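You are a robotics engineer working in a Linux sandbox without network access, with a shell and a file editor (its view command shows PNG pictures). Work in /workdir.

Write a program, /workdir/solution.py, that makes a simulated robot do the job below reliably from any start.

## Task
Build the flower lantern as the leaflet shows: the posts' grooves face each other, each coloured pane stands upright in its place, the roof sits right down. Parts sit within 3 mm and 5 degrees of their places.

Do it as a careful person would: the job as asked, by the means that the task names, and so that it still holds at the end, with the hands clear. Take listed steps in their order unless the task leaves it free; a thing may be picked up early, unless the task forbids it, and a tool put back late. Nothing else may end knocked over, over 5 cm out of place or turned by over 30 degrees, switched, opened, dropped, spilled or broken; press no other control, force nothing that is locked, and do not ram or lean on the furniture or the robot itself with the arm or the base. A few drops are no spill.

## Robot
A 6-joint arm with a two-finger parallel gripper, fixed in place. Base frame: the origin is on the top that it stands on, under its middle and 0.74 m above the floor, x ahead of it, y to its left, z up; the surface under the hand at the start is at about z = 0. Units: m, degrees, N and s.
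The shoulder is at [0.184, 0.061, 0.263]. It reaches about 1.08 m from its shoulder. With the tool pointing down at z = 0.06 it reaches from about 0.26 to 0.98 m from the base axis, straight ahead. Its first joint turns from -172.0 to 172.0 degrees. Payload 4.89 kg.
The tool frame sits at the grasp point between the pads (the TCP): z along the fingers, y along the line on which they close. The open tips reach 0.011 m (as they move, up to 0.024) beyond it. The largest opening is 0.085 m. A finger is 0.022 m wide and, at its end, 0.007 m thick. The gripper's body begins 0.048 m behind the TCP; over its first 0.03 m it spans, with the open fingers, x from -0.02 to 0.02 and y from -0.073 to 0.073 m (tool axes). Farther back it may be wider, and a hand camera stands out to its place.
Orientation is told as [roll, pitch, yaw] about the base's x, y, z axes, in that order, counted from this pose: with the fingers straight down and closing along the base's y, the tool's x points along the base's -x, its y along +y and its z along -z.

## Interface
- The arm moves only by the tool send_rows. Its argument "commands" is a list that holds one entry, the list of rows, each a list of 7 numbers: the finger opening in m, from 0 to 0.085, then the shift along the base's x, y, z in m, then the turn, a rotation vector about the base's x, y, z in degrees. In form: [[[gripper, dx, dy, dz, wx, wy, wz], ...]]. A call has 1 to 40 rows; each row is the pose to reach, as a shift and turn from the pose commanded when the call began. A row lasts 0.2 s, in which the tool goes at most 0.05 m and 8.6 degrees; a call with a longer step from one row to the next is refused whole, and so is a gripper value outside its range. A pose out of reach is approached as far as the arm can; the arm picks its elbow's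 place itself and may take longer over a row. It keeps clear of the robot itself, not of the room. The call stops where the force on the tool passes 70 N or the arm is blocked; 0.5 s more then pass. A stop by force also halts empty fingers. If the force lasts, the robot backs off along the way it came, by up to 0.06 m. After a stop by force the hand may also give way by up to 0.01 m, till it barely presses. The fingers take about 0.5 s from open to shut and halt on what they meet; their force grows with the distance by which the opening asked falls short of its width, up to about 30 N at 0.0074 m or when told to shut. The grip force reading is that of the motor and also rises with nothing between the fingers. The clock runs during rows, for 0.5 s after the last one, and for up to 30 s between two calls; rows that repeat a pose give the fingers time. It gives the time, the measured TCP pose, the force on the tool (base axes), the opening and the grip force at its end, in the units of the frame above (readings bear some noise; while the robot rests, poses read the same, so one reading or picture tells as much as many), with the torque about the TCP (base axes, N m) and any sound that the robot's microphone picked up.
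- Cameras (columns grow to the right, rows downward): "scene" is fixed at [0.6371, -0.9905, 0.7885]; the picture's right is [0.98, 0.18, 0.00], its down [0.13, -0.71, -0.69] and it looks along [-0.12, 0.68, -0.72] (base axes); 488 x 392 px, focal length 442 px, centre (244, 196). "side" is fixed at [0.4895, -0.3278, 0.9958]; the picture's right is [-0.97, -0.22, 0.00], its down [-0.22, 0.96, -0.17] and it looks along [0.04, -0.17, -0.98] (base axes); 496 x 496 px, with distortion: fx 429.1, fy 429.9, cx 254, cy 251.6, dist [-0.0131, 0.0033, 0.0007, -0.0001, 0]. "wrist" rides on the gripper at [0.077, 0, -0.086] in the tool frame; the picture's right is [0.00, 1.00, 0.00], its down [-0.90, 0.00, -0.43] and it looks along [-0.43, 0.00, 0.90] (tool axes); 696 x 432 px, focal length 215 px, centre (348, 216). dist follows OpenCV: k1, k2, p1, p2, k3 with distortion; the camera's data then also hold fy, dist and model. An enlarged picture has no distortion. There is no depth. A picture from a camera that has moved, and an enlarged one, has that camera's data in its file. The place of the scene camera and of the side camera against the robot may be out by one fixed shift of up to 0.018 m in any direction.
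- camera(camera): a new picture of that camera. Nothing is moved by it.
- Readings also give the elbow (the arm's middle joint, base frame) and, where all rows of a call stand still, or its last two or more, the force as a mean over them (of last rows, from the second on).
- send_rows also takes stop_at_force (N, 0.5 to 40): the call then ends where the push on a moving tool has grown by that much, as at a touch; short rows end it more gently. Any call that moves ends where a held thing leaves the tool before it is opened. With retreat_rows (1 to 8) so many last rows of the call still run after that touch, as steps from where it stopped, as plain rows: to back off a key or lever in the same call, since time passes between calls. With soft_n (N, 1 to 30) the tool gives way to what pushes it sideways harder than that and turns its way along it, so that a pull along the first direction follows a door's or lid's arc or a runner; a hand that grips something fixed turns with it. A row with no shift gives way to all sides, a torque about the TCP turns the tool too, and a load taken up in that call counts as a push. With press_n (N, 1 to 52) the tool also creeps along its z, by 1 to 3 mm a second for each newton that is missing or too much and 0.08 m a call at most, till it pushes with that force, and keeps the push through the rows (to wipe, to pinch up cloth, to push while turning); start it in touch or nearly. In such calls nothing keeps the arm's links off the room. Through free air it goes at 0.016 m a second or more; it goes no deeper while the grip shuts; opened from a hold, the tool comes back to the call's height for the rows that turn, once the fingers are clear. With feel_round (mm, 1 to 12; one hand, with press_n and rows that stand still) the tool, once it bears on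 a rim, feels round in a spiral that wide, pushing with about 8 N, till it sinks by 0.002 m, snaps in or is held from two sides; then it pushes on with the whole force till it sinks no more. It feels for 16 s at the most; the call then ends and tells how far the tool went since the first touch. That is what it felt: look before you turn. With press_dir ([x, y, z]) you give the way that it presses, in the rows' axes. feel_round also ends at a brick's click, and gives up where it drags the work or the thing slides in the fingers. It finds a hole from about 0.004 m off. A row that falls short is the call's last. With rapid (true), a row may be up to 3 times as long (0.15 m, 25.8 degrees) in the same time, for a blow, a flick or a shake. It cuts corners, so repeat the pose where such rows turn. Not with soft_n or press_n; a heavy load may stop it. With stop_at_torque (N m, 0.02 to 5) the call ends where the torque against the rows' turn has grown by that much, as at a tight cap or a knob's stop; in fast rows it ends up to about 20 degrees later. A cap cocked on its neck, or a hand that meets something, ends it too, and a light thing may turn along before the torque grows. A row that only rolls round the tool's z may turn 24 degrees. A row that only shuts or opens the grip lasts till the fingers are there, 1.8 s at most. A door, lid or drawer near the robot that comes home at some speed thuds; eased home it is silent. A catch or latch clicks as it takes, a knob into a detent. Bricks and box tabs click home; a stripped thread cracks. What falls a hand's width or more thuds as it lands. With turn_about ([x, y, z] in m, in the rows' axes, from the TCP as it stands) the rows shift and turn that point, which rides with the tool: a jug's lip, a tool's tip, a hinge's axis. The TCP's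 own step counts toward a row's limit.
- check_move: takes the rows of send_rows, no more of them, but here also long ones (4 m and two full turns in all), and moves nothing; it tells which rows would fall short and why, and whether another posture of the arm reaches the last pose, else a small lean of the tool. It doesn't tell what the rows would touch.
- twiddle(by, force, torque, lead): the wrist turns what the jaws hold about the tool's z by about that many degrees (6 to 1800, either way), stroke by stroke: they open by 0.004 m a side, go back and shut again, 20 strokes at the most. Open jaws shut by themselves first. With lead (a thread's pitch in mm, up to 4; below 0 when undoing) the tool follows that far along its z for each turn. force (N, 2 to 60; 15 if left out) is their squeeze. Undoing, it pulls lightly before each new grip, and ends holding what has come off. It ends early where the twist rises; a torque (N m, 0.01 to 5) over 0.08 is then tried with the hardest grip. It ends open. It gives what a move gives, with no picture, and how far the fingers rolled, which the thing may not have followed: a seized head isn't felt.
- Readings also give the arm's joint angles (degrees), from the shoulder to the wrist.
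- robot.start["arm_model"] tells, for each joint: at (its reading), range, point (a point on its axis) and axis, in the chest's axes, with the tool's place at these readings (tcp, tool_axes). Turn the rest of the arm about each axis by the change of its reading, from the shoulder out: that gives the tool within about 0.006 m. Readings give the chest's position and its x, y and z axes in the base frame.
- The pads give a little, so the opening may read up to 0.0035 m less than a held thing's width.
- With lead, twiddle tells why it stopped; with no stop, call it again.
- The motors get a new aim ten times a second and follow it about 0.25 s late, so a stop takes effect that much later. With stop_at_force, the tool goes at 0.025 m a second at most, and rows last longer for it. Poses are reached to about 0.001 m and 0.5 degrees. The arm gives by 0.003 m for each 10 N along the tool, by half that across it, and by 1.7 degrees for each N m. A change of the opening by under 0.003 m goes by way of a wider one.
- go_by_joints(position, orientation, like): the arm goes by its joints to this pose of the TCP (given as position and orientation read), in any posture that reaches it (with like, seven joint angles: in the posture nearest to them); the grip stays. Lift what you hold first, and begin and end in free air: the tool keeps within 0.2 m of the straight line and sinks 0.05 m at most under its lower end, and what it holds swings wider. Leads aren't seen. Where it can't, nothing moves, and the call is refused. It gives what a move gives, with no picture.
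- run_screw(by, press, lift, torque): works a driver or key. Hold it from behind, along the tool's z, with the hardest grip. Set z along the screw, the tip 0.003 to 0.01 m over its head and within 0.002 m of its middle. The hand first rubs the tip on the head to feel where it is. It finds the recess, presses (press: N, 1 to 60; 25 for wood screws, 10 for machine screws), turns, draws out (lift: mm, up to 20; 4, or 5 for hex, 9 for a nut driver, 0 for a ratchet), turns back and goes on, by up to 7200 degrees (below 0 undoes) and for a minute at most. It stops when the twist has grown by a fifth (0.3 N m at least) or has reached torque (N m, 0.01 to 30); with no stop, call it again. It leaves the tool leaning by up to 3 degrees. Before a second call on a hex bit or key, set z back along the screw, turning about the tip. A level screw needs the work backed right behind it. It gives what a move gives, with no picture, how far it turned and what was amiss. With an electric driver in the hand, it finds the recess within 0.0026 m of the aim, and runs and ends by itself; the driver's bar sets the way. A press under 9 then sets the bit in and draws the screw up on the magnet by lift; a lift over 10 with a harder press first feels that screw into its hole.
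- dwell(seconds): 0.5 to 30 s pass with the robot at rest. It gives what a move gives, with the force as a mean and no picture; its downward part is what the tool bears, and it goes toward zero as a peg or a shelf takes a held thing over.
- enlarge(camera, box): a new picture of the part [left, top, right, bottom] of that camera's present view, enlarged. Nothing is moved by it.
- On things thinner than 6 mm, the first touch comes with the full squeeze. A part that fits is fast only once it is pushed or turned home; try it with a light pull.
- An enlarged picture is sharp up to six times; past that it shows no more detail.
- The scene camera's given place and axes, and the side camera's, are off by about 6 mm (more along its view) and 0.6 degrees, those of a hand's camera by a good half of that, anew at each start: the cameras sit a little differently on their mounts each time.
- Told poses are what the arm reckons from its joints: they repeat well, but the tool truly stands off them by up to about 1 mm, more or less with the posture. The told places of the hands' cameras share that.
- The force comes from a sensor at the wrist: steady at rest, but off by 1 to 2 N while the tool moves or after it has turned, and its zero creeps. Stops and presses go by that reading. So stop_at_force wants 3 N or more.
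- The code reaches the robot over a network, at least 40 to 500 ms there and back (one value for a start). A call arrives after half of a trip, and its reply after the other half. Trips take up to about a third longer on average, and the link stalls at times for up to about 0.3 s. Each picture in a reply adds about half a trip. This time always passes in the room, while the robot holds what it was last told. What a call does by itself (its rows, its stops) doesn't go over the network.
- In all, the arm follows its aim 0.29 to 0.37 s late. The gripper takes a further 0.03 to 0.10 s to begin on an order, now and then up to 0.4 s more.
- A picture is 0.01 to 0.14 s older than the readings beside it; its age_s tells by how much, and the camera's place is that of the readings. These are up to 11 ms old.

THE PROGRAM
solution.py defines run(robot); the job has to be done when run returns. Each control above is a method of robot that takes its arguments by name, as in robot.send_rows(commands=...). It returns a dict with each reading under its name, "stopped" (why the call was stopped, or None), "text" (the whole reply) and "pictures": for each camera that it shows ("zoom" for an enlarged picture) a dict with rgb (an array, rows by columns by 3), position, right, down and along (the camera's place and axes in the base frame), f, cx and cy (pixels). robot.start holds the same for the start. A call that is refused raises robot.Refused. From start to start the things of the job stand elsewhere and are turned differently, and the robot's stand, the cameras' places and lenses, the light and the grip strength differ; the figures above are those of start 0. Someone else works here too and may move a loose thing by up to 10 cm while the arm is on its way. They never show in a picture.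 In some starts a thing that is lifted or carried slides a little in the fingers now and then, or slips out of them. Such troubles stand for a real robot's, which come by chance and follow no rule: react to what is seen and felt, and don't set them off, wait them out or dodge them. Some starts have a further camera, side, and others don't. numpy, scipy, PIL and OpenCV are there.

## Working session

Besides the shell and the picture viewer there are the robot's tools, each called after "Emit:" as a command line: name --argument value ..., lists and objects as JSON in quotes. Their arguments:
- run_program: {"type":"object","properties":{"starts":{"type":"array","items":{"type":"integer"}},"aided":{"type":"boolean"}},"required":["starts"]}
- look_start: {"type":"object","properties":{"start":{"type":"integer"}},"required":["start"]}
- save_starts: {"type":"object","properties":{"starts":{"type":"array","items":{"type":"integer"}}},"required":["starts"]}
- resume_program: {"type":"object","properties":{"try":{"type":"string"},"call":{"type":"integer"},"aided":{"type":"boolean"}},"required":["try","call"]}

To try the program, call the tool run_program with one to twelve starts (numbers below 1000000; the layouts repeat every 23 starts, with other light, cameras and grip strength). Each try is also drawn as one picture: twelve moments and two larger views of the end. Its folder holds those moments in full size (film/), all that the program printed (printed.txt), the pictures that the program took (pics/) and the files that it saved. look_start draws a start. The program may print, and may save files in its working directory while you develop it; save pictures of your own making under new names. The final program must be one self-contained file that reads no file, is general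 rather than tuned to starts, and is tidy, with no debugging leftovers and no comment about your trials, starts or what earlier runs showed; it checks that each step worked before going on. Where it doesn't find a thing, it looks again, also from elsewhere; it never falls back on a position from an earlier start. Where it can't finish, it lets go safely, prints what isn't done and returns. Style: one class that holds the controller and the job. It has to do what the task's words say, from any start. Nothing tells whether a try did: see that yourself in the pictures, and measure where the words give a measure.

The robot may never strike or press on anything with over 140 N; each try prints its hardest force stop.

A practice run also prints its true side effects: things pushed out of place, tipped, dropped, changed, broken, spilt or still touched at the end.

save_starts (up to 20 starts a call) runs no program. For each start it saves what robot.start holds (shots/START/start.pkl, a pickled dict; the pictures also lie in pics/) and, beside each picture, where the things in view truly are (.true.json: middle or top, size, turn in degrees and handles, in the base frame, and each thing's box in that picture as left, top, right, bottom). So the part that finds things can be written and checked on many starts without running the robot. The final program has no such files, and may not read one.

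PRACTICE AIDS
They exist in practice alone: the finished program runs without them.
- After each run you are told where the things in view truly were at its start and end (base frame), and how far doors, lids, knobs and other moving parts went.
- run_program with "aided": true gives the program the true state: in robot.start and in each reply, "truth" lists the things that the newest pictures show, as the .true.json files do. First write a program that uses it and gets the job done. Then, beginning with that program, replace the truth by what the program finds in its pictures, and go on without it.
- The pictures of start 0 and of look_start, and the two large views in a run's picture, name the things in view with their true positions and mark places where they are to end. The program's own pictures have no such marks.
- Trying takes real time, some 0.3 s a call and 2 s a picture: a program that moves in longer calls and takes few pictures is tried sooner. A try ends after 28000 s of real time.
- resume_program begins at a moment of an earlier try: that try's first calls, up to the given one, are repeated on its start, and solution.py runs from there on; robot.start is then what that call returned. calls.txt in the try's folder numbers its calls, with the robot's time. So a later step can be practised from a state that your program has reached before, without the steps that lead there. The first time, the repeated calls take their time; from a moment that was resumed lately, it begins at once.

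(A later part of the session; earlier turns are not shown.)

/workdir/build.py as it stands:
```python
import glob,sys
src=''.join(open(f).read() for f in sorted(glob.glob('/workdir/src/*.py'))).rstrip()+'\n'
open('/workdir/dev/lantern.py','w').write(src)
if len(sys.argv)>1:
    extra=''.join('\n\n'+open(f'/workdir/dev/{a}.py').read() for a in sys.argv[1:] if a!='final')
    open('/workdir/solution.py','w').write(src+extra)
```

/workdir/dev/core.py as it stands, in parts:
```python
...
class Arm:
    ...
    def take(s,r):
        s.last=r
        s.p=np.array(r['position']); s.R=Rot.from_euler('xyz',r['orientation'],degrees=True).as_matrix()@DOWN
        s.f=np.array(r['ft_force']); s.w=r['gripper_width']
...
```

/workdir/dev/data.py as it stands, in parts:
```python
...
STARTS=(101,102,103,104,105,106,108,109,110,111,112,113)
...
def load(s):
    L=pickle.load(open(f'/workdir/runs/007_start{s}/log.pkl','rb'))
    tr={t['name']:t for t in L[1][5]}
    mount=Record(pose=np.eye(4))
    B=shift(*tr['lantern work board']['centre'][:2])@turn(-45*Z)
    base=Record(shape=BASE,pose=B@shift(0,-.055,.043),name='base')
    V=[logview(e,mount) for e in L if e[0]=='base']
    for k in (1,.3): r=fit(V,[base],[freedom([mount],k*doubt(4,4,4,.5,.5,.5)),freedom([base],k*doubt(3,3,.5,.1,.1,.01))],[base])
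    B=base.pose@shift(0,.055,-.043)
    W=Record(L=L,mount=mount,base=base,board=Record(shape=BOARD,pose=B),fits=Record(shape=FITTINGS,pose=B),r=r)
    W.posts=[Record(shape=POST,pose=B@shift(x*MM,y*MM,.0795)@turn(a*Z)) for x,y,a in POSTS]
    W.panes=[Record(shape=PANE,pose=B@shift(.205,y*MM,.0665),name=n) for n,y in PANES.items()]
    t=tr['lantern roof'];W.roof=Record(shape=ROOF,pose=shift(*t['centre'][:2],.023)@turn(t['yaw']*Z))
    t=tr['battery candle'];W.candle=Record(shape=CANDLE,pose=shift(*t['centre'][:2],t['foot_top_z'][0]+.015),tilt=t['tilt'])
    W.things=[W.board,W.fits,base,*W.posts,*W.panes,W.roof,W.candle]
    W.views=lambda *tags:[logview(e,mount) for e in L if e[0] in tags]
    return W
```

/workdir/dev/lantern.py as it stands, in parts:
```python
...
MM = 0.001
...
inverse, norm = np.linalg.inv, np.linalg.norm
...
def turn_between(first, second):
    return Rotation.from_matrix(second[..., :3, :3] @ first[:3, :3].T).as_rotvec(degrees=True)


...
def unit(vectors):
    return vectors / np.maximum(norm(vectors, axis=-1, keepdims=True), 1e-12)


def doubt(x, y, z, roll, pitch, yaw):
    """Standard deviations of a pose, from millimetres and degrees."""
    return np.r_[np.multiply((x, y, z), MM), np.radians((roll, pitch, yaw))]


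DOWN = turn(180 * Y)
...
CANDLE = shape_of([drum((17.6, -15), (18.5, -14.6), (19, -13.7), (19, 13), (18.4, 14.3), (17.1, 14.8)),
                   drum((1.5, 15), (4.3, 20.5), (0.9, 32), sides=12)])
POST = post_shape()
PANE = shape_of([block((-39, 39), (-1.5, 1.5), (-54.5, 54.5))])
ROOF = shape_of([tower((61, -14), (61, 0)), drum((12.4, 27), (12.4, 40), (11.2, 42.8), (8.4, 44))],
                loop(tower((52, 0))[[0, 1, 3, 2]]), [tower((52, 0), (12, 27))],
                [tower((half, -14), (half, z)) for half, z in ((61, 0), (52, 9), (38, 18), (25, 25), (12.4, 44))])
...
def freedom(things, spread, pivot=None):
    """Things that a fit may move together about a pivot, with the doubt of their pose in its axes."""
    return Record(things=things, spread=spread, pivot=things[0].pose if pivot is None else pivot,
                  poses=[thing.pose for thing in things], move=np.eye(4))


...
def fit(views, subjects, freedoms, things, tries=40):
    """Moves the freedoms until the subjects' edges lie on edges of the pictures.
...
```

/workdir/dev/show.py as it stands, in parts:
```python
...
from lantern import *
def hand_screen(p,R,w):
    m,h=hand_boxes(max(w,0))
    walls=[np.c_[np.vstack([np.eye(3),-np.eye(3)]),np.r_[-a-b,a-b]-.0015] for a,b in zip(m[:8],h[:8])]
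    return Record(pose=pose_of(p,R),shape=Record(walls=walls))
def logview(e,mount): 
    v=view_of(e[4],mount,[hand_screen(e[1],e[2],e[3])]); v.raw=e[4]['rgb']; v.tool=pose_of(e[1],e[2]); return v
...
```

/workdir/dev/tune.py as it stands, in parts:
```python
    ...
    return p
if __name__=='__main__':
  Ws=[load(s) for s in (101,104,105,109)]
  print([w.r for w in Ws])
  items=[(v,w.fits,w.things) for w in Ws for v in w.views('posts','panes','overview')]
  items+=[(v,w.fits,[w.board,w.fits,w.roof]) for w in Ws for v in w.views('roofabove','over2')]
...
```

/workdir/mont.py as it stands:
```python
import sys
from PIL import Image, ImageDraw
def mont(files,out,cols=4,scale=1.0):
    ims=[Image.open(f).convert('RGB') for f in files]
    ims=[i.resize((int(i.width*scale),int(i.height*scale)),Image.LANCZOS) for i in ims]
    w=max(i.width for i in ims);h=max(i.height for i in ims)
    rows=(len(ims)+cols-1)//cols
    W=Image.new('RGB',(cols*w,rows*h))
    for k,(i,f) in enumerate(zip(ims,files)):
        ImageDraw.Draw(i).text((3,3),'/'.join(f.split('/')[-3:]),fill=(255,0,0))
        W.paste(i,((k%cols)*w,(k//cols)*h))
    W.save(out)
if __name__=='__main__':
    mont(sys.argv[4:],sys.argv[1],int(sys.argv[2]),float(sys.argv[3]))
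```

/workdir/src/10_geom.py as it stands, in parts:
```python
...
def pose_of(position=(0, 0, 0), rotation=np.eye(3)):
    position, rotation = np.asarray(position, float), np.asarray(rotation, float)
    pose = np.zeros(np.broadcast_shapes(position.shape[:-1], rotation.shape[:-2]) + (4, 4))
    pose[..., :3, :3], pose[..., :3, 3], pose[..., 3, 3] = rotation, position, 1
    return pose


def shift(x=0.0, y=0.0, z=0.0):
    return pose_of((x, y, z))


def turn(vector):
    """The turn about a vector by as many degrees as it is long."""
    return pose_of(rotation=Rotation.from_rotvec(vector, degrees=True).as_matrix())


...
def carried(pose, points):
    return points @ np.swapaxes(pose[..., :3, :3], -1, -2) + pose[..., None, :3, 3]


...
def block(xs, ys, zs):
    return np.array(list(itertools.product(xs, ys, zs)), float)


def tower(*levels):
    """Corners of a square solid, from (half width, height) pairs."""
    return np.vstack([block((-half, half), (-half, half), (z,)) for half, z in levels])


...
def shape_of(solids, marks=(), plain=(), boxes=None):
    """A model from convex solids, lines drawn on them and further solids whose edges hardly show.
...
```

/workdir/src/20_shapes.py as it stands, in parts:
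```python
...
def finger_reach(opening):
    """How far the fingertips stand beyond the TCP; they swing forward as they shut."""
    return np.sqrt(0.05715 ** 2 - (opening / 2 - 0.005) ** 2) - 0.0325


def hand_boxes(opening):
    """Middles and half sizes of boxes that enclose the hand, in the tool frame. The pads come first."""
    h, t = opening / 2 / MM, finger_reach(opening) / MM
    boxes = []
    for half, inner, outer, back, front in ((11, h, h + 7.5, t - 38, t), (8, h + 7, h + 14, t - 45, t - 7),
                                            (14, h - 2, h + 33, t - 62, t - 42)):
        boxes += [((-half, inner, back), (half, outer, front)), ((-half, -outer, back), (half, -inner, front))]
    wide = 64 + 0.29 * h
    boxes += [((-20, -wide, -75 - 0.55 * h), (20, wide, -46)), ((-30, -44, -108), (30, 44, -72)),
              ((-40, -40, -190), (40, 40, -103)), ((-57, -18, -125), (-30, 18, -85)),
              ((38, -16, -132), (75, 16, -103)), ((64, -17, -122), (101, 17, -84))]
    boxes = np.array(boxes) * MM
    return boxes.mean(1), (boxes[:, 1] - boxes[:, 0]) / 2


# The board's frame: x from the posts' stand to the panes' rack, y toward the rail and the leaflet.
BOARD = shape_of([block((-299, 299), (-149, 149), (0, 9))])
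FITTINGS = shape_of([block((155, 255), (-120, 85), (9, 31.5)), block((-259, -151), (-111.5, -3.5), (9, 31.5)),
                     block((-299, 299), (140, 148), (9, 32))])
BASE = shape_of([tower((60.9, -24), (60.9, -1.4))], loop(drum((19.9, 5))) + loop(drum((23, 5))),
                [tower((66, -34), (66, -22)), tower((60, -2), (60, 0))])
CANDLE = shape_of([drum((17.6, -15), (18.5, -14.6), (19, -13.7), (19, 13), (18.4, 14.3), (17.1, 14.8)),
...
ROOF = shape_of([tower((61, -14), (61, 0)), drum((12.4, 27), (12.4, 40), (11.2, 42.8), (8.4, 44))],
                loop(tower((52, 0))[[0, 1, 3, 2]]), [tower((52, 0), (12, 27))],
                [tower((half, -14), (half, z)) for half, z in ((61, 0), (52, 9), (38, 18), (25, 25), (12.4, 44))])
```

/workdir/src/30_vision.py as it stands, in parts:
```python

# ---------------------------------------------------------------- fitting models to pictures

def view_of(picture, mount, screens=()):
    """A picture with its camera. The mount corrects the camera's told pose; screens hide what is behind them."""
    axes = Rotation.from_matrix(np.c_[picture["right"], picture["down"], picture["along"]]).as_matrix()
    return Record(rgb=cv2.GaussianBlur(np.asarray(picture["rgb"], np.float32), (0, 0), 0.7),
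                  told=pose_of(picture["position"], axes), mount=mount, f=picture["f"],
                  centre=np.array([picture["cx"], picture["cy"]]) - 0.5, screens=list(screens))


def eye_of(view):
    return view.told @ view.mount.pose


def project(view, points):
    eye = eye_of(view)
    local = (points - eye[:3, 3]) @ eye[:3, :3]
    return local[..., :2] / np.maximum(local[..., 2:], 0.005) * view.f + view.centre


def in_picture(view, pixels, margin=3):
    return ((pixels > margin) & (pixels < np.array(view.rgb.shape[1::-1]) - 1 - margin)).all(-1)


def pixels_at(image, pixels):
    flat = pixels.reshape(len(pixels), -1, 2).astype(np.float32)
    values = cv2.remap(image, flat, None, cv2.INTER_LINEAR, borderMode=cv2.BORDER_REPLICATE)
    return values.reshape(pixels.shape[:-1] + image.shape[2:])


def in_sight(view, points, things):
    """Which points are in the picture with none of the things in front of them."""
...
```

```bash
cd /workdir && python - <<'E'
s=open('src/20_shapes.py').read()
a=s.index('def hand_boxes');b=s.index("# The board's frame")
s=s[:a]+'''def hand_shape(opening, slack=0.0):
    """Boxes round the hand, in the tool frame; the first four are the pads and their backs.

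    With slack, they also cover each finger's opening by that much more."""
    h, t, s = opening / 2 / MM, finger_reach(opening) / MM, slack / MM
    boxes = []
    for half, inner, outer, back, front in ((11, h, h + 7.5, t - 38, t), (8, h + 7, h + 14, t - 45, t - 7),
                                            (14, h, h + 33, t - 62, t - 42)):
        boxes += [((-half, inner, back), (half, outer + s, front)), ((-half, -outer - s, back), (half, -inner, front))]
    wide = 64 + 0.29 * (h + s)
    boxes += [((-20, -wide, -75 - 0.55 * h), (20, wide, -46)), ((-30, -44, -108), (30, 44, -72)),
              ((-40, -40, -190), (40, 40, -103)), ((-57, -18, -125), (-30, 18, -85)),
              ((38, -16, -132), (75, 16, -103)), ((64, -17, -122), (101, 17, -84))]
    low, high = np.array(boxes).transpose(1, 0, 2) * MM
    walls = [np.c_[np.r_[np.eye(3), -np.eye(3)], np.r_[-b, a] - MM] for a, b in zip(low[:8], high[:8])]
    return Record(middles=(low + high) / 2, halves=(high - low) / 2, walls=walls)


'''+s[b:]
s=s.replace("BASE = shape_of","""TABLE = shape_of([block((-2000, 2000), (-2000, 2000), (-500, 0))])
WALL = shape_of([block((-2000, 2000), (380, 900), (0, 2000))])
LEAFLET = shape_of([block((-270, 300), (0, 335), (-200, 0))])
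LEAFLET_PLACE = shift(0, 0.17, 0) @ turn(54 * X)
BASE = shape_of""")
s=s.replace("[tower((66, -34), (66, -22)), tower((60, -2), (60, 0))])","[tower((66, -34), (66, -22)), tower((60, -2), (60, 0))],\n                [tower((half, -34), (half, z)) for half, z in ((66, -22), (61, 0), (23, 5))])")
s=s.replace("((61, 0), (52, 9), (38, 18), (25, 25), (12.4, 44))","((61, 0), (52, 8), (38, 16), (25, 23), (12.4, 44))").replace("tower((52, 0), (12, 27))","tower((52, 0), (12, 24))")
s+='''STAND_SOCKETS = [shift(x, y, 0.0795) for x in (-0.175, -0.235) for y in (-0.09, -0.025)]
RACK_SLOTS = [shift(0.205, y, 0.0665) for y in (-0.1, -0.045, 0.01, 0.065)]

# The leaflet's design, in the frame of the base's top.
CANDLE_PLACE = shift(z=0.015)
POST_PLACES = [turn(angle * Z) @ shift(-0.043, -0.043, 0.0515) for angle in (90, 180, 0, -90)]
PANE_PLACES = {colour: turn(angle * Z) @ shift(0, 0.043, 0.0545)
               for colour, angle in (("green", 0), ("blue", 90), ("yellow", -90), ("pink", 180))}
ROOF_PLACE = shift(z=0.124)

# Ranges of hue and saturation, and the least brightness, once the table is made grey.
COLOURS = dict(wood=(20, 37, 0.28, 0.85, 0.12), mat=(130, 170, 0.13, 0.5, 0.1), cream=(28, 70, 0.05, 0.29, 0.48),
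               yellow=(39, 66, 0.3, 0.8, 0.25), blue=(190, 240, 0.08, 0.5, 0.25),
               pink=(322, 364, 0.12, 0.5, 0.3), green=(70, 112, 0.15, 0.5, 0.2))

'''
open('src/20_shapes.py','w').write(s)
s=open('src/30_vision.py').read()
s=s.replace('np.asarray(picture["rgb"], np.float32), (0, 0), 0.7)','np.float32(picture["rgb"] * mount.gain), (0, 0), 0.7)')
s=s.replace('''def view_of(''','''def mount_for(picture):
    """A camera's corrections: none yet for its pose, and the gains that make its dull colours grey."""
    rgb = np.asarray(picture["rgb"], float).reshape(-1, 3)
    dull = rgb[(rgb.min(1) > 80) & (rgb.min(1) > 0.82 * rgb.max(1))]
    return Record(pose=np.eye(4), gain=np.median(dull.mean(1, keepdims=True) / dull, 0) if len(dull) else 1.0)


def view_of(''').replace("The mount corrects the camera's told pose; screens hide what is behind them.","Screens, such as the hand, hide what is behind them.")
open('src/30_vision.py','w').write(s)
s=open('dev/show.py').read()
a=s.index('def hand_screen');b=s.index('def logview')
s=s[:a]+"def hand_screen(p,R,w): return Record(pose=pose_of(p,R),shape=hand_shape(max(w,0)))\n"+s[b:]
open('dev/show.py','w').write(s)
s=open('dev/data.py').read().replace("mount=Record(pose=np.eye(4))","mount=mount_for(L[1][4])")
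open('dev/data.py','w').write(s)
E
cat > src/40_search.py <<'E'

# ---------------------------------------------------------------- finding things

def tinted(rgb, colour):
    hue, saturation, value = cv2.split(cv2.cvtColor(np.float32(rgb / 255), cv2.COLOR_RGB2HSV))
    first, last, palest, deepest, darkest = COLOURS[colour]
    match = ((hue - first) % 360 < last - first) & (saturation > palest) & (saturation < deepest) & (value > darkest)
    return match | (colour == "cream") & (value > 0.93) & (saturation < 0.1)


def colour_share(views, thing, things):
    """How much of the thing's visible skin has the thing's colour."""
    points, others = carried(thing.pose, thing.shape.skin), [other for other in things if other is not thing]
    hits = [tinted(pixels_at(view.rgb, project(view, points)[:, None]), thing.colour)[in_sight(view, points, others)]
            for view in views]
    return np.concatenate(hits).sum() / (sum(map(len, hits)) + 5)


def find_board(views, cell=0.008):
    """The board's rough pose and how well it matches, from a plan of the table's green and wooden patches."""
    steps = np.arange(-1.1, 1.1, cell)
    plan = np.zeros((len(steps), len(steps), 3), np.float32)
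    points = np.stack([*np.meshgrid(steps, steps), np.full(plan.shape[:2], 0.015)], -1)
    for view in views:
        rgb = pixels_at(view.rgb, project(view, points))
        mat, wood = tinted(rgb, "mat"), tinted(rgb, "wood")
        grey = (rgb.min(2) > 70) & (rgb.min(2) > 0.88 * rgb.max(2))
        plan += np.dstack([mat, wood, grey]) * in_sight(view, points.reshape(-1, 3), []).reshape(*plan.shape[:2], 1)
    near = np.arange(-46, 47) * cell
    patch = np.stack([*np.meshgrid(near, near), np.zeros((len(near), len(near)))], -1)
    best = (-np.inf, None)
    for angle in range(0, 360, 3):
        local = patch @ turn(angle * Z)[:3, :3]
        board, wider, fittings = ((np.abs(local[:, :, None] - shape.middles) < shape.halves + grow)[..., :2].all(3).any(2)
                                  for shape, grow in ((BOARD, 0), (BOARD, 0.03), (FITTINGS, 0)))
        wanted = np.float32(np.dstack([2.0 * (board & ~fittings) - wider, fittings, 0.3 * wider - board]))
        _, score, _, (column, row) = cv2.minMaxLoc(cv2.matchTemplate(plan, wanted, cv2.TM_CCORR))
        if score / board.sum() > best[0]:
            best = score / board.sum(), shift(steps[column] - near[0], steps[row] - near[0]) @ turn(angle * Z)
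    return best


def clues(view, thing, others):
    """Pixel distances to the thing's colour, and to edges of eight directions, that the others don't account for."""
    tint = cv2.morphologyEx(np.uint8(tinted(view.rgb, thing.colour)), cv2.MORPH_OPEN, np.ones((2, 2)))
    edges = cv2.Canny(np.uint8(view.rgb.clip(0, 255)), 25, 50, L2gradient=True) & cv2.dilate(tint, np.ones((7, 7)))
    for other in others:
        if other.colour:
            lines = project(view, carried(other.pose, other.shape.lines))
            cv2.polylines(edges, list(np.int32(lines.round())), False, 0, 3)
        if other.colour == thing.colour:
            for solid in other.shape.solids:
                rim = cv2.convexHull(np.int32(project(view, carried(other.pose, solid)).round()))
                cv2.polylines(cv2.fillConvexPoly(tint, rim, 0), [rim], True, 0, 4)
    dx, dy = cv2.Sobel(view.rgb, -1, 1, 0), cv2.Sobel(view.rgb, -1, 0, 1)
    heading = np.arctan2(-2 * (dx * dy).sum(2), (dy ** 2 - dx ** 2).sum(2)) * 4 / np.pi
    masks = [(edges > 0) & (np.abs((heading - k + 4) % 8 - 4) < 1) for k in range(8)] + [tint > 0]
    return np.stack([cv2.distanceTransform(np.uint8(~mask), cv2.DIST_L2, 3) for mask in masks])


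def likeness(views, maps, shape, poses, slack):
    """A quick score, from 0 to 1, of many poses at once; slack is the miss in pixels that still counts."""
    pick = np.random.default_rng(0).permutation(len(shape.points))[:90 if shape.sharp.any() else 250]
    points, along, left, right = (np.float32(a[pick].T) for a in (shape.points, shape.along, shape.left, shape.right))
    skin = np.float32(shape.skin[::len(shape.skin) // 30].T)
    total = np.zeros(len(poses))
    for view, distances in zip(views, maps):
        local = np.float32(inverse(eye_of(view)) @ poses)
        axes, origin = local[:, :3, :3], local[:, :3, 3:]

        def nearness(spots, layer):
            column, row = (np.clip(spots[:, k] / spots[:, 2] * view.f + view.centre[k] + 0.5, 0,
                                   distances.shape[2 - k] - 1).astype(int) for k in (0, 1))
            return np.maximum(1 - distances[layer, row, column] / slack, 0)

        eye = -(axes * origin).sum(1)
        first, second = eye @ left > (points * left).sum(0), eye @ right > (points * right).sum(0)
        shows = (first ^ second) | first & shape.sharp[pick]
        spots, ways = axes @ points + origin, axes @ along
        flat = ways[:, :2] * spots[:, 2:] - spots[:, :2] * ways[:, 2:]
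        heading = np.rint(np.arctan2(flat[:, 1], flat[:, 0]) * (8 / np.pi)).astype(int) % 8
        total += 0.65 * (nearness(spots, heading) * shows).sum(1) / (shows.sum(1) + 1)
        total += 0.35 * nearness(axes @ skin + origin, 8).mean(1)
    return total / len(views)


def likely_poses(views, thing, others, middle, seed, count=16000):
    """Distinct poses, best first, bred from random ones that touch the thing's colour in most views."""
    random, shape = np.random.default_rng(seed), thing.shape
    maps = [clues(view, thing, others) for view in views]
    spots = np.c_[middle[:2] + random.uniform(-0.42, 0.42, (600000, 2)), 0.18 * random.random(600000) ** 1.7]
    votes = 0
    for view, distances in zip(views, maps):
        pixels = project(view, spots)
        inside = in_picture(view, pixels)
        column, row = np.int32(pixels.round() * inside[:, None]).T
        votes = votes + (inside & (distances[8, row, column] < 1.5))
    spots = spots[votes >= max(2, len(views) - 1)]
    if len(spots) == 0:
        return []
    poses = turn(random.uniform(0, 360, (count, 1)) * Z) @ np.array(thing.rests)[random.integers(len(thing.rests), size=count)]
    poses = turn(random.normal(size=(count, 3)) * random.choice([0, 0, 10, 25, 60], (count, 1))) @ poses
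    touching = shape.skin[random.integers(len(shape.skin), size=count)]
    poses[:, :3, 3] = spots[random.integers(len(spots), size=count)] - (poses[:, :3, :3] @ touching[..., None])[..., 0]
    scores = np.concatenate([likeness(views, maps, shape, some, 12) for some in np.array_split(poses, 8)])
    size = norm(shape.points, axis=1).max()
    for step, keep in zip(np.geomspace(8, 0.8, 12), np.geomspace(300, 30, 12).astype(int)):
        poses, brood = poses[np.argsort(-scores)[:keep]], 3000 // keep
        moves = random.normal(size=(keep, brood, 6)) * (random.random((keep, brood, 6)) < 0.5) * step * MM
        moves[:, 0] = 0
        moves[..., 3:] /= np.sqrt((shape.skin ** 2).sum(1).mean() - (shape.skin ** 2).mean(0))
        moves = moves.reshape(-1, 6)
        young = poses.repeat(brood, 0) @ pose_of(moves[:, :3]) @ turn(np.degrees(moves[:, 3:]))
        marks = likeness(views, maps, shape, young, 2.5 + step).reshape(keep, brood)
        poses, scores = young[marks.argmax(1) + brood * np.arange(keep)], marks.max(1)
    distinct = []
    for pose in poses[np.argsort(-scores)]:
        if all(norm(pose[:3, 3] - other[:3, 3]) + size * norm(np.cross(pose[:3, 2], other[:3, 2])) > 0.008
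               for other in distinct):
            distinct.append(pose)
    return distinct[:4]

E
python build.py; cat > /tmp/t5.py <<'E'
import sys,time,glob,json;sys.path.insert(0,'dev')
from data import *
for f in sorted(glob.glob('shots/*/start.pkl')):
    S=pickle.load(open(f,'rb'))
    tr=[t for g in glob.glob(f.replace('start.pkl','pics/*.true.json')) for t in json.load(open(g))['things'] if 'board' in t['name']][0]
    t=time.time()
    V=[view_of(p,mount_for(p)) for k,p in S['pictures'].items() if k!='side']
    sc,T=find_board(V)
    d=inverse(shift(*tr['centre'][:2])@turn(tr['yaw']*Z))@T
    print(f.split('/')[1],'%.2f %d,%d,%d |'%(sc,*(d[:2,3]*1e3),np.degrees(np.arctan2(d[1,0],d[0,0]))),end=' ')
print(time.time()-t)
for s in STARTS:
    w=load(s);w.mount.pose=np.eye(4);sc,T=find_board(w.views('overview'));d=inverse(w.board.pose)@T
    print(s,w.mount.gain.round(2),'%.2f %d,%d,%d |'%(sc,*(d[:2,3]*1e3),np.degrees(np.arctan2(d[1,0],d[0,0]))),end=' ')
E
python /tmp/t5.py
```

```text
0 1.16 1,-7,0 | 1 1.10 18,1,0 | Traceback (most recent call last):
  File "/tmp/t5.py", line 5, in <module>
    tr=[t for g in glob.glob(f.replace('start.pkl','pics/*.true.json')) for t in json.load(open(g))['things'] if 'board' in t['name']][0]
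       ~~~~~~~~~~~~~~~~~~~~~~~~~~~~~~~~~~~~~~~~~~~~~~~~~~~~~~~~~~~~~~~~~~~~~~~~~~~~~~~~~~~~~~~~~~~~~~~~~~~~~~~~~~~~~~~~~~~~~~~~~~~~~~~^^^
IndexError: list index out of range
```

```bash
cd /workdir && sed -i "s/if 'board' in t\['name'\]\]\[0\]/if 'base' in t['name']][0]/; s/@turn(tr\['yaw'\]\*Z))@T/@turn(tr['yaw']*Z)@shift(0,.055))@T/" /tmp/t5.py && python /tmp/t5.py
```

```text
0 1.16 1,-6,0 | 1 1.10 18,1,0 | 10 1.13 -3,6,0 | 107 1.20 1,1,0 | Traceback (most recent call last):
  File "/tmp/t5.py", line 5, in <module>
    tr=[t for g in glob.glob(f.replace('start.pkl','pics/*.true.json')) for t in json.load(open(g))['things'] if 'base' in t['name']][0]
       ~~~~~~~~~~~~~~~~~~~~~~~~~~~~~~~~~~~~~~~~~~~~~~~~~~~~~~~~~~~~~~~~~~~~~~~~~~~~~~~~~~~~~~~~~~~~~~~~~~~~~~~~~~~~~~~~~~~~~~~~~~~~~~^^^
IndexError: list index out of range
```

```bash
cd /workdir && sed -i "s/if 'base' in t\['name'\]\]\[0\]/if 'base' in t['name']];tr=tr[0] if tr else dict(centre=[0,0],yaw=0)/" /tmp/t5.py && python /tmp/t5.py; python mont.py /tmp/a.png 2 1 shots/11/pics/*scene.png shots/11/pics/*wrist.png
```

```text
0 1.16 1,-6,0 | 1 1.10 18,1,0 | 10 1.13 -3,6,0 | 107 1.20 1,1,0 | 11 1.17 524,-595,-45 | 12 1.05 -9,4,0 | 121 1.19 -9,-6,0 | 13 1.31 -4,10,0 | 130 1.10 -9,1,0 | 14 1.33 596,-434,-45 | 144 1.29 604,-450,-45 | 15 1.07 532,-506,-45 | 153 1.14 1,1,0 | 16 1.08 1,7,0 | 167 1.23 7,-1,0 | 17 1.10 -4,-4,0 | 176 1.15 -4,-4,0 | 18 1.20 -9,-2,0 | 19 1.18 572,-546,-45 | 190 1.04 7,-1,0 | 199 1.24 -4,-4,0 | 2 1.08 1,7,0 | 20 1.20 596,-442,-45 | 21 1.21 -4,3,0 | 213 1.16 -4,-1,0 | 22 0.92 572,-554,-45 | 222 0.95 516,-506,-45 | 236 1.26 596,-434,-45 | 245 1.10 -4,7,0 | 29 1.25 612,-442,-45 | 3 1.05 540,-506,-45 | 38 1.19 1,1,0 | 4 1.10 1,8,0 | 5 1.28 1,1,0 | 52 1.23 596,-442,-45 | 6 1.13 -4,-1,0 | 61 1.11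 1,1,0 | 7 1.09 492,-554,-45 | 75 1.03 7,21,0 | 8 1.31 0,-1,0 | 84 1.30 1,1,0 | 9 1.27 524,-506,-45 | 98 1.26 604,-442,-45 | 0.8354065418243408
101 [0.96 0.98 1.07] 0.66 -3,6,0 | 102 [0.98 0.98 1.04] 0.67 -3,5,0 | 103 [1.01 0.98 1.01] 0.67 1,1,0 | 104 [1.01 0.99 1.  ] 0.67 -4,-2,0 | 105 [0.98 0.99 1.03] 0.68 5,-1,0 | 106 [0.98 0.99 1.03] 0.67 7,-1,0 | 108 [1.   0.99 1.01] 0.67 0,-4,0 | 109 [0.97 0.99 1.03] 0.63 6,7,0 | 110 [0.99 0.99 1.02] 0.66 -4,2,0 | 111 [0.99 0.99 1.01] 0.64 -3,1,0 | 112 [0.97 0.98 1.05] 0.64 -4,-1,0 | 113 [0.99 0.98 1.02] 0.66 0,9,0 | 
```

View /tmp/a.png

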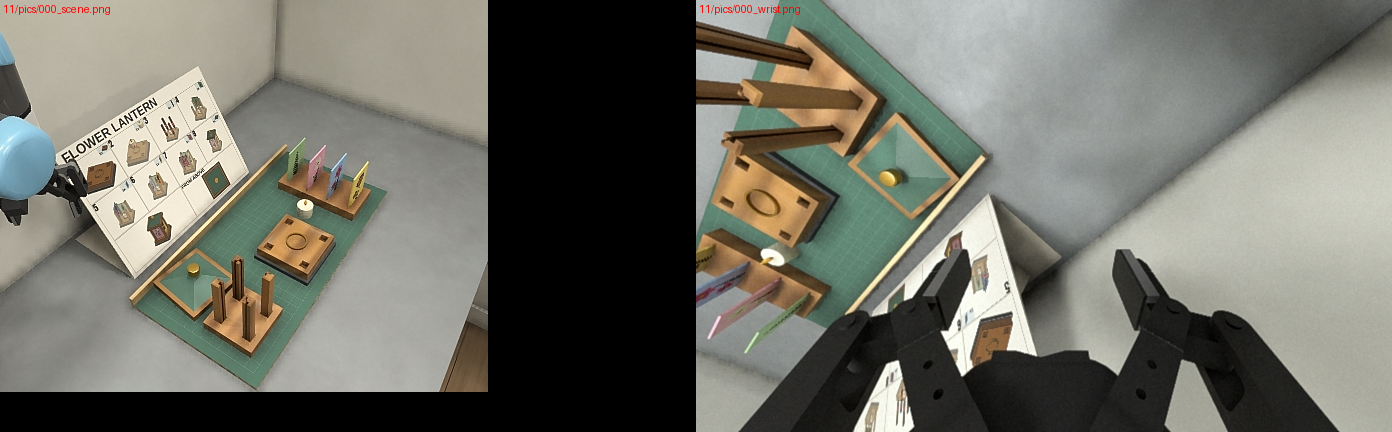

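```bash
cd /workdir && python -c "
import json,glob,pickle
for s in (11,10,14):
  for g in glob.glob(f'shots/{s}/pics/*.true.json'): print(g,[t['name'][-9:] for t in json.load(open(g))['things']])
T=pickle.load(open('runs/007_start101/log.pkl','rb'))[0][1]
for r in T[-10:]: print(r['position'],r['ft_force'],r['gripper_width'])
"
```

```text
shots/11/pics/000_wrist.true.json ['tern post', 'tern post', 'tern post', 'tern post', 'ower pane', 'ower pane', 'ower pane', 'ower pane', 'ry candle', 'tern roof', 'n leaflet']
shots/11/pics/000_side.true.json ['tern post', 'tern post', 'tern post', 'tern post', 'ower pane', 'ower pane', 'ower pane', 'ower pane', 'ry candle', 'tern roof', 'n leaflet']
shots/11/pics/000_scene.true.json ['tern post', 'tern post', 'tern post', 'tern post', 'ower pane', 'ower pane', 'ower pane', 'ower pane', 'ry candle', 'tern roof', 'n leaflet']
shots/10/pics/000_wrist.true.json ['tern post', 'tern post', 'tern post', 'tern post', 'ower pane', 'ower pane', 'ower pane', 'ower pane', 'ry candle', 'tern roof', 'tern base']
shots/10/pics/000_side.true.json ['tern post', 'tern post', 'tern post', 'tern post', 'ower pane', 'ower pane', 'ower pane', 'ower pane', 'ry candle', 'tern roof', 'tern base']
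shots/10/pics/000_scene.true.json ['tern post', 'tern post', 'tern post', 'tern post', 'ower pane', 'ower pane', 'ower pane', 'ower pane', 'ry candle', 'tern roof', 'tern base']
shots/14/pics/000_wrist.true.json ['tern post', 'tern post', 'tern post', 'tern post', 'ower pane', 'ower pane', 'ower pane', 'ower pane', 'ry candle', 'tern roof', 'n leaflet']
shots/14/pics/000_side.true.json ['tern post', 'tern post', 'tern post', 'tern post', 'ower pane', 'ower pane', 'ower pane', 'ower pane', 'ry candle', 'tern roof', 'n leaflet']
shots/14/pics/000_scene.true.json ['tern post', 'tern post', 'tern post', 'tern post', 'ower pane', 'ower pane', 'ower pane', 'ower pane', 'ry candle', 'tern roof', 'n leaflet']
[0.4908, -0.4977, 0.3] [-0.6, -3.6, -2.1] 0.0249
[0.4295, -0.2622, 0.2503] [0.0, -1.4, 0.1] 0.05
[0.4298, -0.2626, 0.1503] [-0.5, -0.8, 0.1] 0.05
[0.4299, -0.2626, 0.0691] [-0.7, -0.3, 0.0] 0.05
[0.43, -0.2625, 0.0693] [-0.3, 0.0, 1.1] 0.0249
[0.4294, -0.2621, 0.2502] [-0.2, -0.7, -3.6] 0.0249
[0.4911, -0.4976, 0.2495] [-0.3, -0.3, -2.9] 0.0249
[0.4914, -0.4985, 0.213] [-0.1, 0.1, -2.5] 0.0249
[0.4908, -0.4972, 0.2131] [-0.3, -0.5, 0.5] 0.0496
[0.4908, -0.4972, 0.2805] [-0.4, 0.1, -0.4] 0.0496
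```

```bash
cd /workdir && cat > src/50_arm.py <<'E'

# ---------------------------------------------------------------- the arm, the hand and its grips

SHOULDER = np.array([0.06, 0.0, 0.263])
UPPER_ARM, FOREARM, SIDE_OFFSET, WRIST_OFFSET, TOOL_LENGTH = 0.425, 0.392, 0.134, 0.1, 0.242
HAND_CAMERA = np.array([0.077, 0.0, -0.086])
CLEAR_SIGHT = unit(np.array([-0.12, 0.0, 1.0]))
WIDEST = 0.085


def arm_at(tools):
    """Where the arm's joints are for each tool pose, and whether it can take that pose."""
    forward = tools[..., :3, 2]
    wrist = tools[..., :3, 3] - TOOL_LENGTH * forward - SHOULDER
    radius = np.maximum(norm(wrist[..., :2], axis=-1), SIDE_OFFSET)
    heading = np.degrees(np.arctan2(wrist[..., 1], wrist[..., 0]) - np.arcsin(SIDE_OFFSET / radius))
    side = turn(heading[..., None] * Z)[..., :3, 1]
    link = unit(np.cross(side, forward))
    end = wrist + WRIST_OFFSET * link - SIDE_OFFSET * side
    span = norm(end, axis=-1, keepdims=True)
    bend = np.arccos(np.clip((UPPER_ARM ** 2 + span ** 2 - FOREARM ** 2) / (2 * UPPER_ARM * span), -1, 1))
    elbow = UPPER_ARM / span * (np.cos(bend) * end + np.sin(bend) * np.cross(end, side))
    able = (span[..., 0] < UPPER_ARM + FOREARM - 0.006) & (radius > 0.28) & (np.abs((side * forward).sum(-1)) < 0.93)
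    return Record(able=able, span=span[..., 0], heading=heading, side=side, link=link,
                  wrist=wrist + SHOULDER, end=end + SHOULDER, elbow=elbow + SHOULDER)


def stance_of(tool):
    """A tool pose as position, lean (a turn vector) and yaw, the yaw being one that the last joint can have."""
    lean = unit(np.cross(-Z, tool[:3, 2])) * np.degrees(np.arccos(np.clip(-tool[2, 2], -1, 1)))
    level, heading = turn(-lean) @ tool @ DOWN, arm_at(tool).heading
    yaw = (np.degrees(np.arctan2(level[1, 0], level[0, 0])) - heading + 180) % 360 - 180 + heading
    return np.r_[tool[:3, 3], lean, yaw]


def tool_at(stances):
    return pose_of(stances[..., :3]) @ turn(stances[..., 3:6]) @ turn(stances[..., 6:] * Z) @ DOWN


def route(start, end, step=0.035, swing=7.5):
    first, last = stance_of(start), stance_of(end)
    change = last - first
    count = int(max(norm(change[:3]) / step, (norm(change[3:6]) + abs(change[6])) / swing)) + 1
    return tool_at(np.linspace(first, last, count + 1)[1:])


def within_reach(tool):
    """The pose, leant away from the shoulder by as little as lets the arm reach it."""
    leans = np.arange(0, 46)[:, None] * unit(np.cross(tool[:3, 3] - SHOULDER, Z))
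    options = pose_of(tool[:3, 3], turn(leans)[:, :3, :3] @ tool[:3, :3])
    return options[arm_at(options).able.argmax()]


def boxes_of(things):
    return (np.concatenate([thing.pose @ pose_of(thing.shape.middles) for thing in things]),
            np.concatenate([thing.shape.halves for thing in things]))


def gaps(frames, halves, obstacles, enough=0.04):
    """For boxes (poses by boxes), the distance to the nearest obstacle along a separating axis."""
    poses, sizes = obstacles
    back = inverse(poses)
    middles = np.moveaxis(carried(back, frames[..., :3, 3].reshape(-1, 3)), 0, 1).reshape(*frames.shape[:2], -1, 3)
    rough = norm(np.maximum(np.abs(middles) - sizes, 0), axis=-1) - norm(halves, axis=1)[:, None]
    case, box, obstacle = np.nonzero(rough < enough)
    own = np.swapaxes(back[obstacle, :3, :3] @ frames[case, box, :3, :3], 1, 2)
    axes = np.concatenate([np.broadcast_to(np.eye(3), own.shape), own,
                           unit(np.cross(own[:, :, None], np.eye(3)).reshape(-1, 9, 3) + 1e-6)], axis=1)
    apart = (np.abs(axes @ middles[case, box, obstacle, :, None]) - np.abs(axes) @ sizes[obstacle, :, None]
             - np.abs(axes @ np.swapaxes(own, 1, 2)) @ halves[box, :, None])
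    least = np.full(frames.shape[:2], enough)
    np.minimum.at(least, (case, box), apart.max((1, 2), initial=-1))
    return least


def shape_gaps(poses, shape, obstacles):
    return gaps(poses[:, None] @ pose_of(shape.middles), shape.halves, obstacles)


def arm_gaps(tools, obstacles):
    """The least distance from the wrist's housings and the forearm to an obstacle."""
    arm = arm_at(tools)
    links = [(arm.wrist + 0.05 * arm.link, arm.link), (arm.end + 0.06 * arm.side, arm.link),
             ((arm.end + arm.elbow) / 2, unit(arm.end - arm.elbow))]
    frames = [pose_of(middle, np.stack([way, arm.side, np.cross(way, arm.side)], -1)) for middle, way in links]
    halves = np.array([[0.1, 0.045, 0.06], [0.045, 0.125, 0.045], [FOREARM / 2, 0.045, 0.045]])
    return gaps(np.stack(frames, 1), halves, obstacles).min(1)


def way_out(tools):
    """The most upward direction in which open fingers slide off what is between them."""
    closing = tools[..., :3, 1]
    return unit(Z - closing[..., 2:] * closing - 1e-3 * tools[..., :3, 2])


def grips_of(*families):
    """Tool poses in a part's frame, with their widths and costs.

    A family gives the width, the turns of the part that look alike to the hand, tool poses on its
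    surface where the fingers go in, how deep they go with the cost of that, and their leans."""
    found = []
    for width, alike, entries, depths, leans in families:
        for entry, (depth, cost), lean in itertools.product(entries, depths.items(), {*leans, *(-a for a in leans)}):
            ahead = (depth / 2 - 11 * abs(np.sin(np.radians(lean)))) * MM / np.cos(np.radians(lean))
            tool = entry @ shift(z=depth * MM / 2) @ turn(lean * Y) @ shift(z=ahead - finger_reach(width))
            found += [(same @ tool, width, cost) for same in alike]
    poses, widths, costs = map(np.array, zip(*found))
    return Record(poses=poses, widths=widths, costs=costs)


def turns_of(count):
    return turn(np.arange(count)[:, None] * 360 / count * Z)


SLIGHT, STEEP = (0, 4, 8, 12, 16, 20, 30, 45), (0, 15, 30, 45, 60)
FROM_X, FROM_Y = turn(-90 * Y), turn(90 * Z) @ turn(-90 * Y)

# For each kind of part: its shape, the turns that leave it the same, the ways it can lie, how far it
# sinks into its place, and its grips.
KINDS = dict(
    base=dict(shape=BASE, same=turns_of(4), rests=[np.eye(4)]),
    candle=dict(shape=CANDLE, same=turns_of(24), rests=[np.eye(4), turn(90 * X)], entry=0.005, grips=grips_of(
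        (0.038, turns_of(24), [shift(z=0.015) @ DOWN], {21: 0, 15: 1}, SLIGHT),
        (0.038, turns_of(24), [shift(0.019, 0, z) @ FROM_X for z in (0.004, 0.01)], {33: 1, 26: 1.5}, STEEP),
        (0.038, turns_of(24), [shift(z=-0.015)], {21: 2}, STEEP))),
    post=dict(shape=POST, same=turns_of(1), rests=[np.eye(4)] + list(turn(90 * X) @ turns_of(4)), entry=0.016, grips=grips_of(
        (0.016, turns_of(4), [shift(z=0.0675) @ DOWN], {36: 0, 24: 1}, SLIGHT),
        (0.016, turns_of(4), [shift(0.008, 0, z) @ FROM_X for z in np.arange(-4, 5) * 0.013], {14.5: 1, 10: 2.5}, STEEP),
        (0.016, turns_of(4), [shift(z=-0.0675)], {24: 2}, STEEP))),
    pane=dict(shape=PANE, same=turns_of(2), rests=[np.eye(4), turn(90 * X), turn(90 * X)], entry=0.119, grips=grips_of(
        (0.003, turns_of(2), [shift(z=0.0545) @ DOWN], {34: 0, 22: 1}, SLIGHT),
        (0.003, turns_of(2), [shift(x, 0, 0.0545) @ DOWN for x in (-0.028, -0.014, 0.014, 0.028)]
         + [shift(0.039, 0, z) @ FROM_X for z in np.arange(-3, 4) * 0.014]
         + [shift(x, 0, -0.0545) for x in (-0.028, 0, 0.028)], {28: 1.5, 16: 2.5}, STEEP),
        (0.078, turns_of(2), [shift(0, 0.0015, z) @ FROM_Y for z in np.arange(-4, 5) * 0.01],
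         {12: 2, 7: 2.5, 2: 3.5}, (0, 10, 20, 30, 40, 50)))),
    roof=dict(shape=ROOF, same=turns_of(4), rests=[np.eye(4)], entry=0.009, grips=grips_of(
        (0.025, turns_of(4), [shift(z=0.044) @ DOWN], {20: 0, 15: 1.5}, SLIGHT))))

E
cat > src/60_job.py <<'E'

# ---------------------------------------------------------------- the job

class LanternBuilder:
    """A step that goes wrong raises RuntimeError; the part is then looked for anew and tried again."""

    def __init__(self, robot):
        self.robot = robot
        self.held = self.grip = self.mount = self.board = self.base = None
        self.things, self.fitted, self.done = [], [], []
        self.opening = WIDEST
        self.read(robot.start)
        self.aim = self.tool

    # ------------------------------------------------------------ moving

    def read(self, reply):
        axes = Rotation.from_euler("xyz", reply["orientation"], degrees=True).as_matrix()
        self.tool, self.width = pose_of(reply["position"], axes) @ DOWN, reply["gripper_width"]
        if self.held:
            self.held.pose = self.tool @ inverse(self.grip)

    def send(self, poses, **options):
        """Moves through the poses; tells whether the last was reached."""
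        for first in range(0, len(poses), 20):
            batch = poses[first:first + 20]
            rows = np.c_[np.full(len(batch), self.opening), batch[:, :3, 3] - self.aim[:3, 3],
                         turn_between(self.aim, batch)]
            width = self.width
            reply = self.robot.send_rows(commands=[rows.tolist()], **options)
            self.read(reply)
            halted = reply["stopped"] or "out of reach" in reply["text"]
            self.aim = self.tool if halted else batch[-1]
            if self.held and ("left the tool" in reply["text"] or self.width < 0.4 * width):
                self.held.lost, self.held = True, None
                raise RuntimeError("it slipped out of the fingers")
            if halted:
                return False
        return True

    def set_fingers(self, opening):
        self.opening = float(np.clip(opening, 0, WIDEST))
        self.send(np.array([self.aim] * 3))

    def feel(self, goal, force=8.0):
        """Moves slowly to the goal; tells whether it got there without meeting anything."""
        return self.send(route(self.aim, goal, 0.004, 2), stop_at_force=force)

    def settle(self, goal):
        """Takes out what the tool still misses of the goal."""
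        for _ in range(3):
            miss, twist = goal[:3, 3] - self.tool[:3, 3], turn_between(self.tool, goal)
            if norm(miss[:2]) < 0.4 * MM and abs(miss[2]) < MM and norm(twist) < 0.3:
                break
            self.feel(pose_of(self.aim[:3, 3] + 0.8 * miss, (turn(0.8 * twist) @ self.aim)[:3, :3]))

    def obstacles(self, *ignored):
        return boxes_of([thing for thing in self.present() if not any(thing is other for other in (self.held, *ignored))])

    def room_at(self, tools):
        """The least distance from the hand, the arm and what is held to anything else."""
        obstacles = self.obstacles()
        room = np.minimum(shape_gaps(tools, hand_shape(self.width, max(self.opening - self.width, 0) / 2), obstacles).min(1),
                          arm_gaps(tools, obstacles))
        if self.held:
            room = np.minimum(room, shape_gaps(tools @ inverse(self.grip), self.held.shape, obstacles).min(1))
        return room

    def travel(self, goal):
        """Goes straight up, across at the least height that clears everything, and straight down."""
        for height in np.arange(min(self.aim[2, 3], goal[2, 3]), 0.55, 0.01):
            start, end = (within_reach(shift(z=max(height - pose[2, 3], 0)) @ pose) for pose in (self.aim, goal))
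            if self.room_at(np.r_[[start], route(start, end, 0.015)]).min() > 0.02:
                corners = [self.aim, start, end, goal]
                legs = [route(a, b) for a, b in zip(corners, corners[1:]) if not np.allclose(a, b, atol=1e-4)]
                if not self.send(np.concatenate(legs + [[goal]])):
                    raise RuntimeError("the arm was stopped on its way")
                return
        raise RuntimeError("there is no clear way")

    # ------------------------------------------------------------ seeing

    def present(self):
        return [thing for thing in self.things if not thing.lost]

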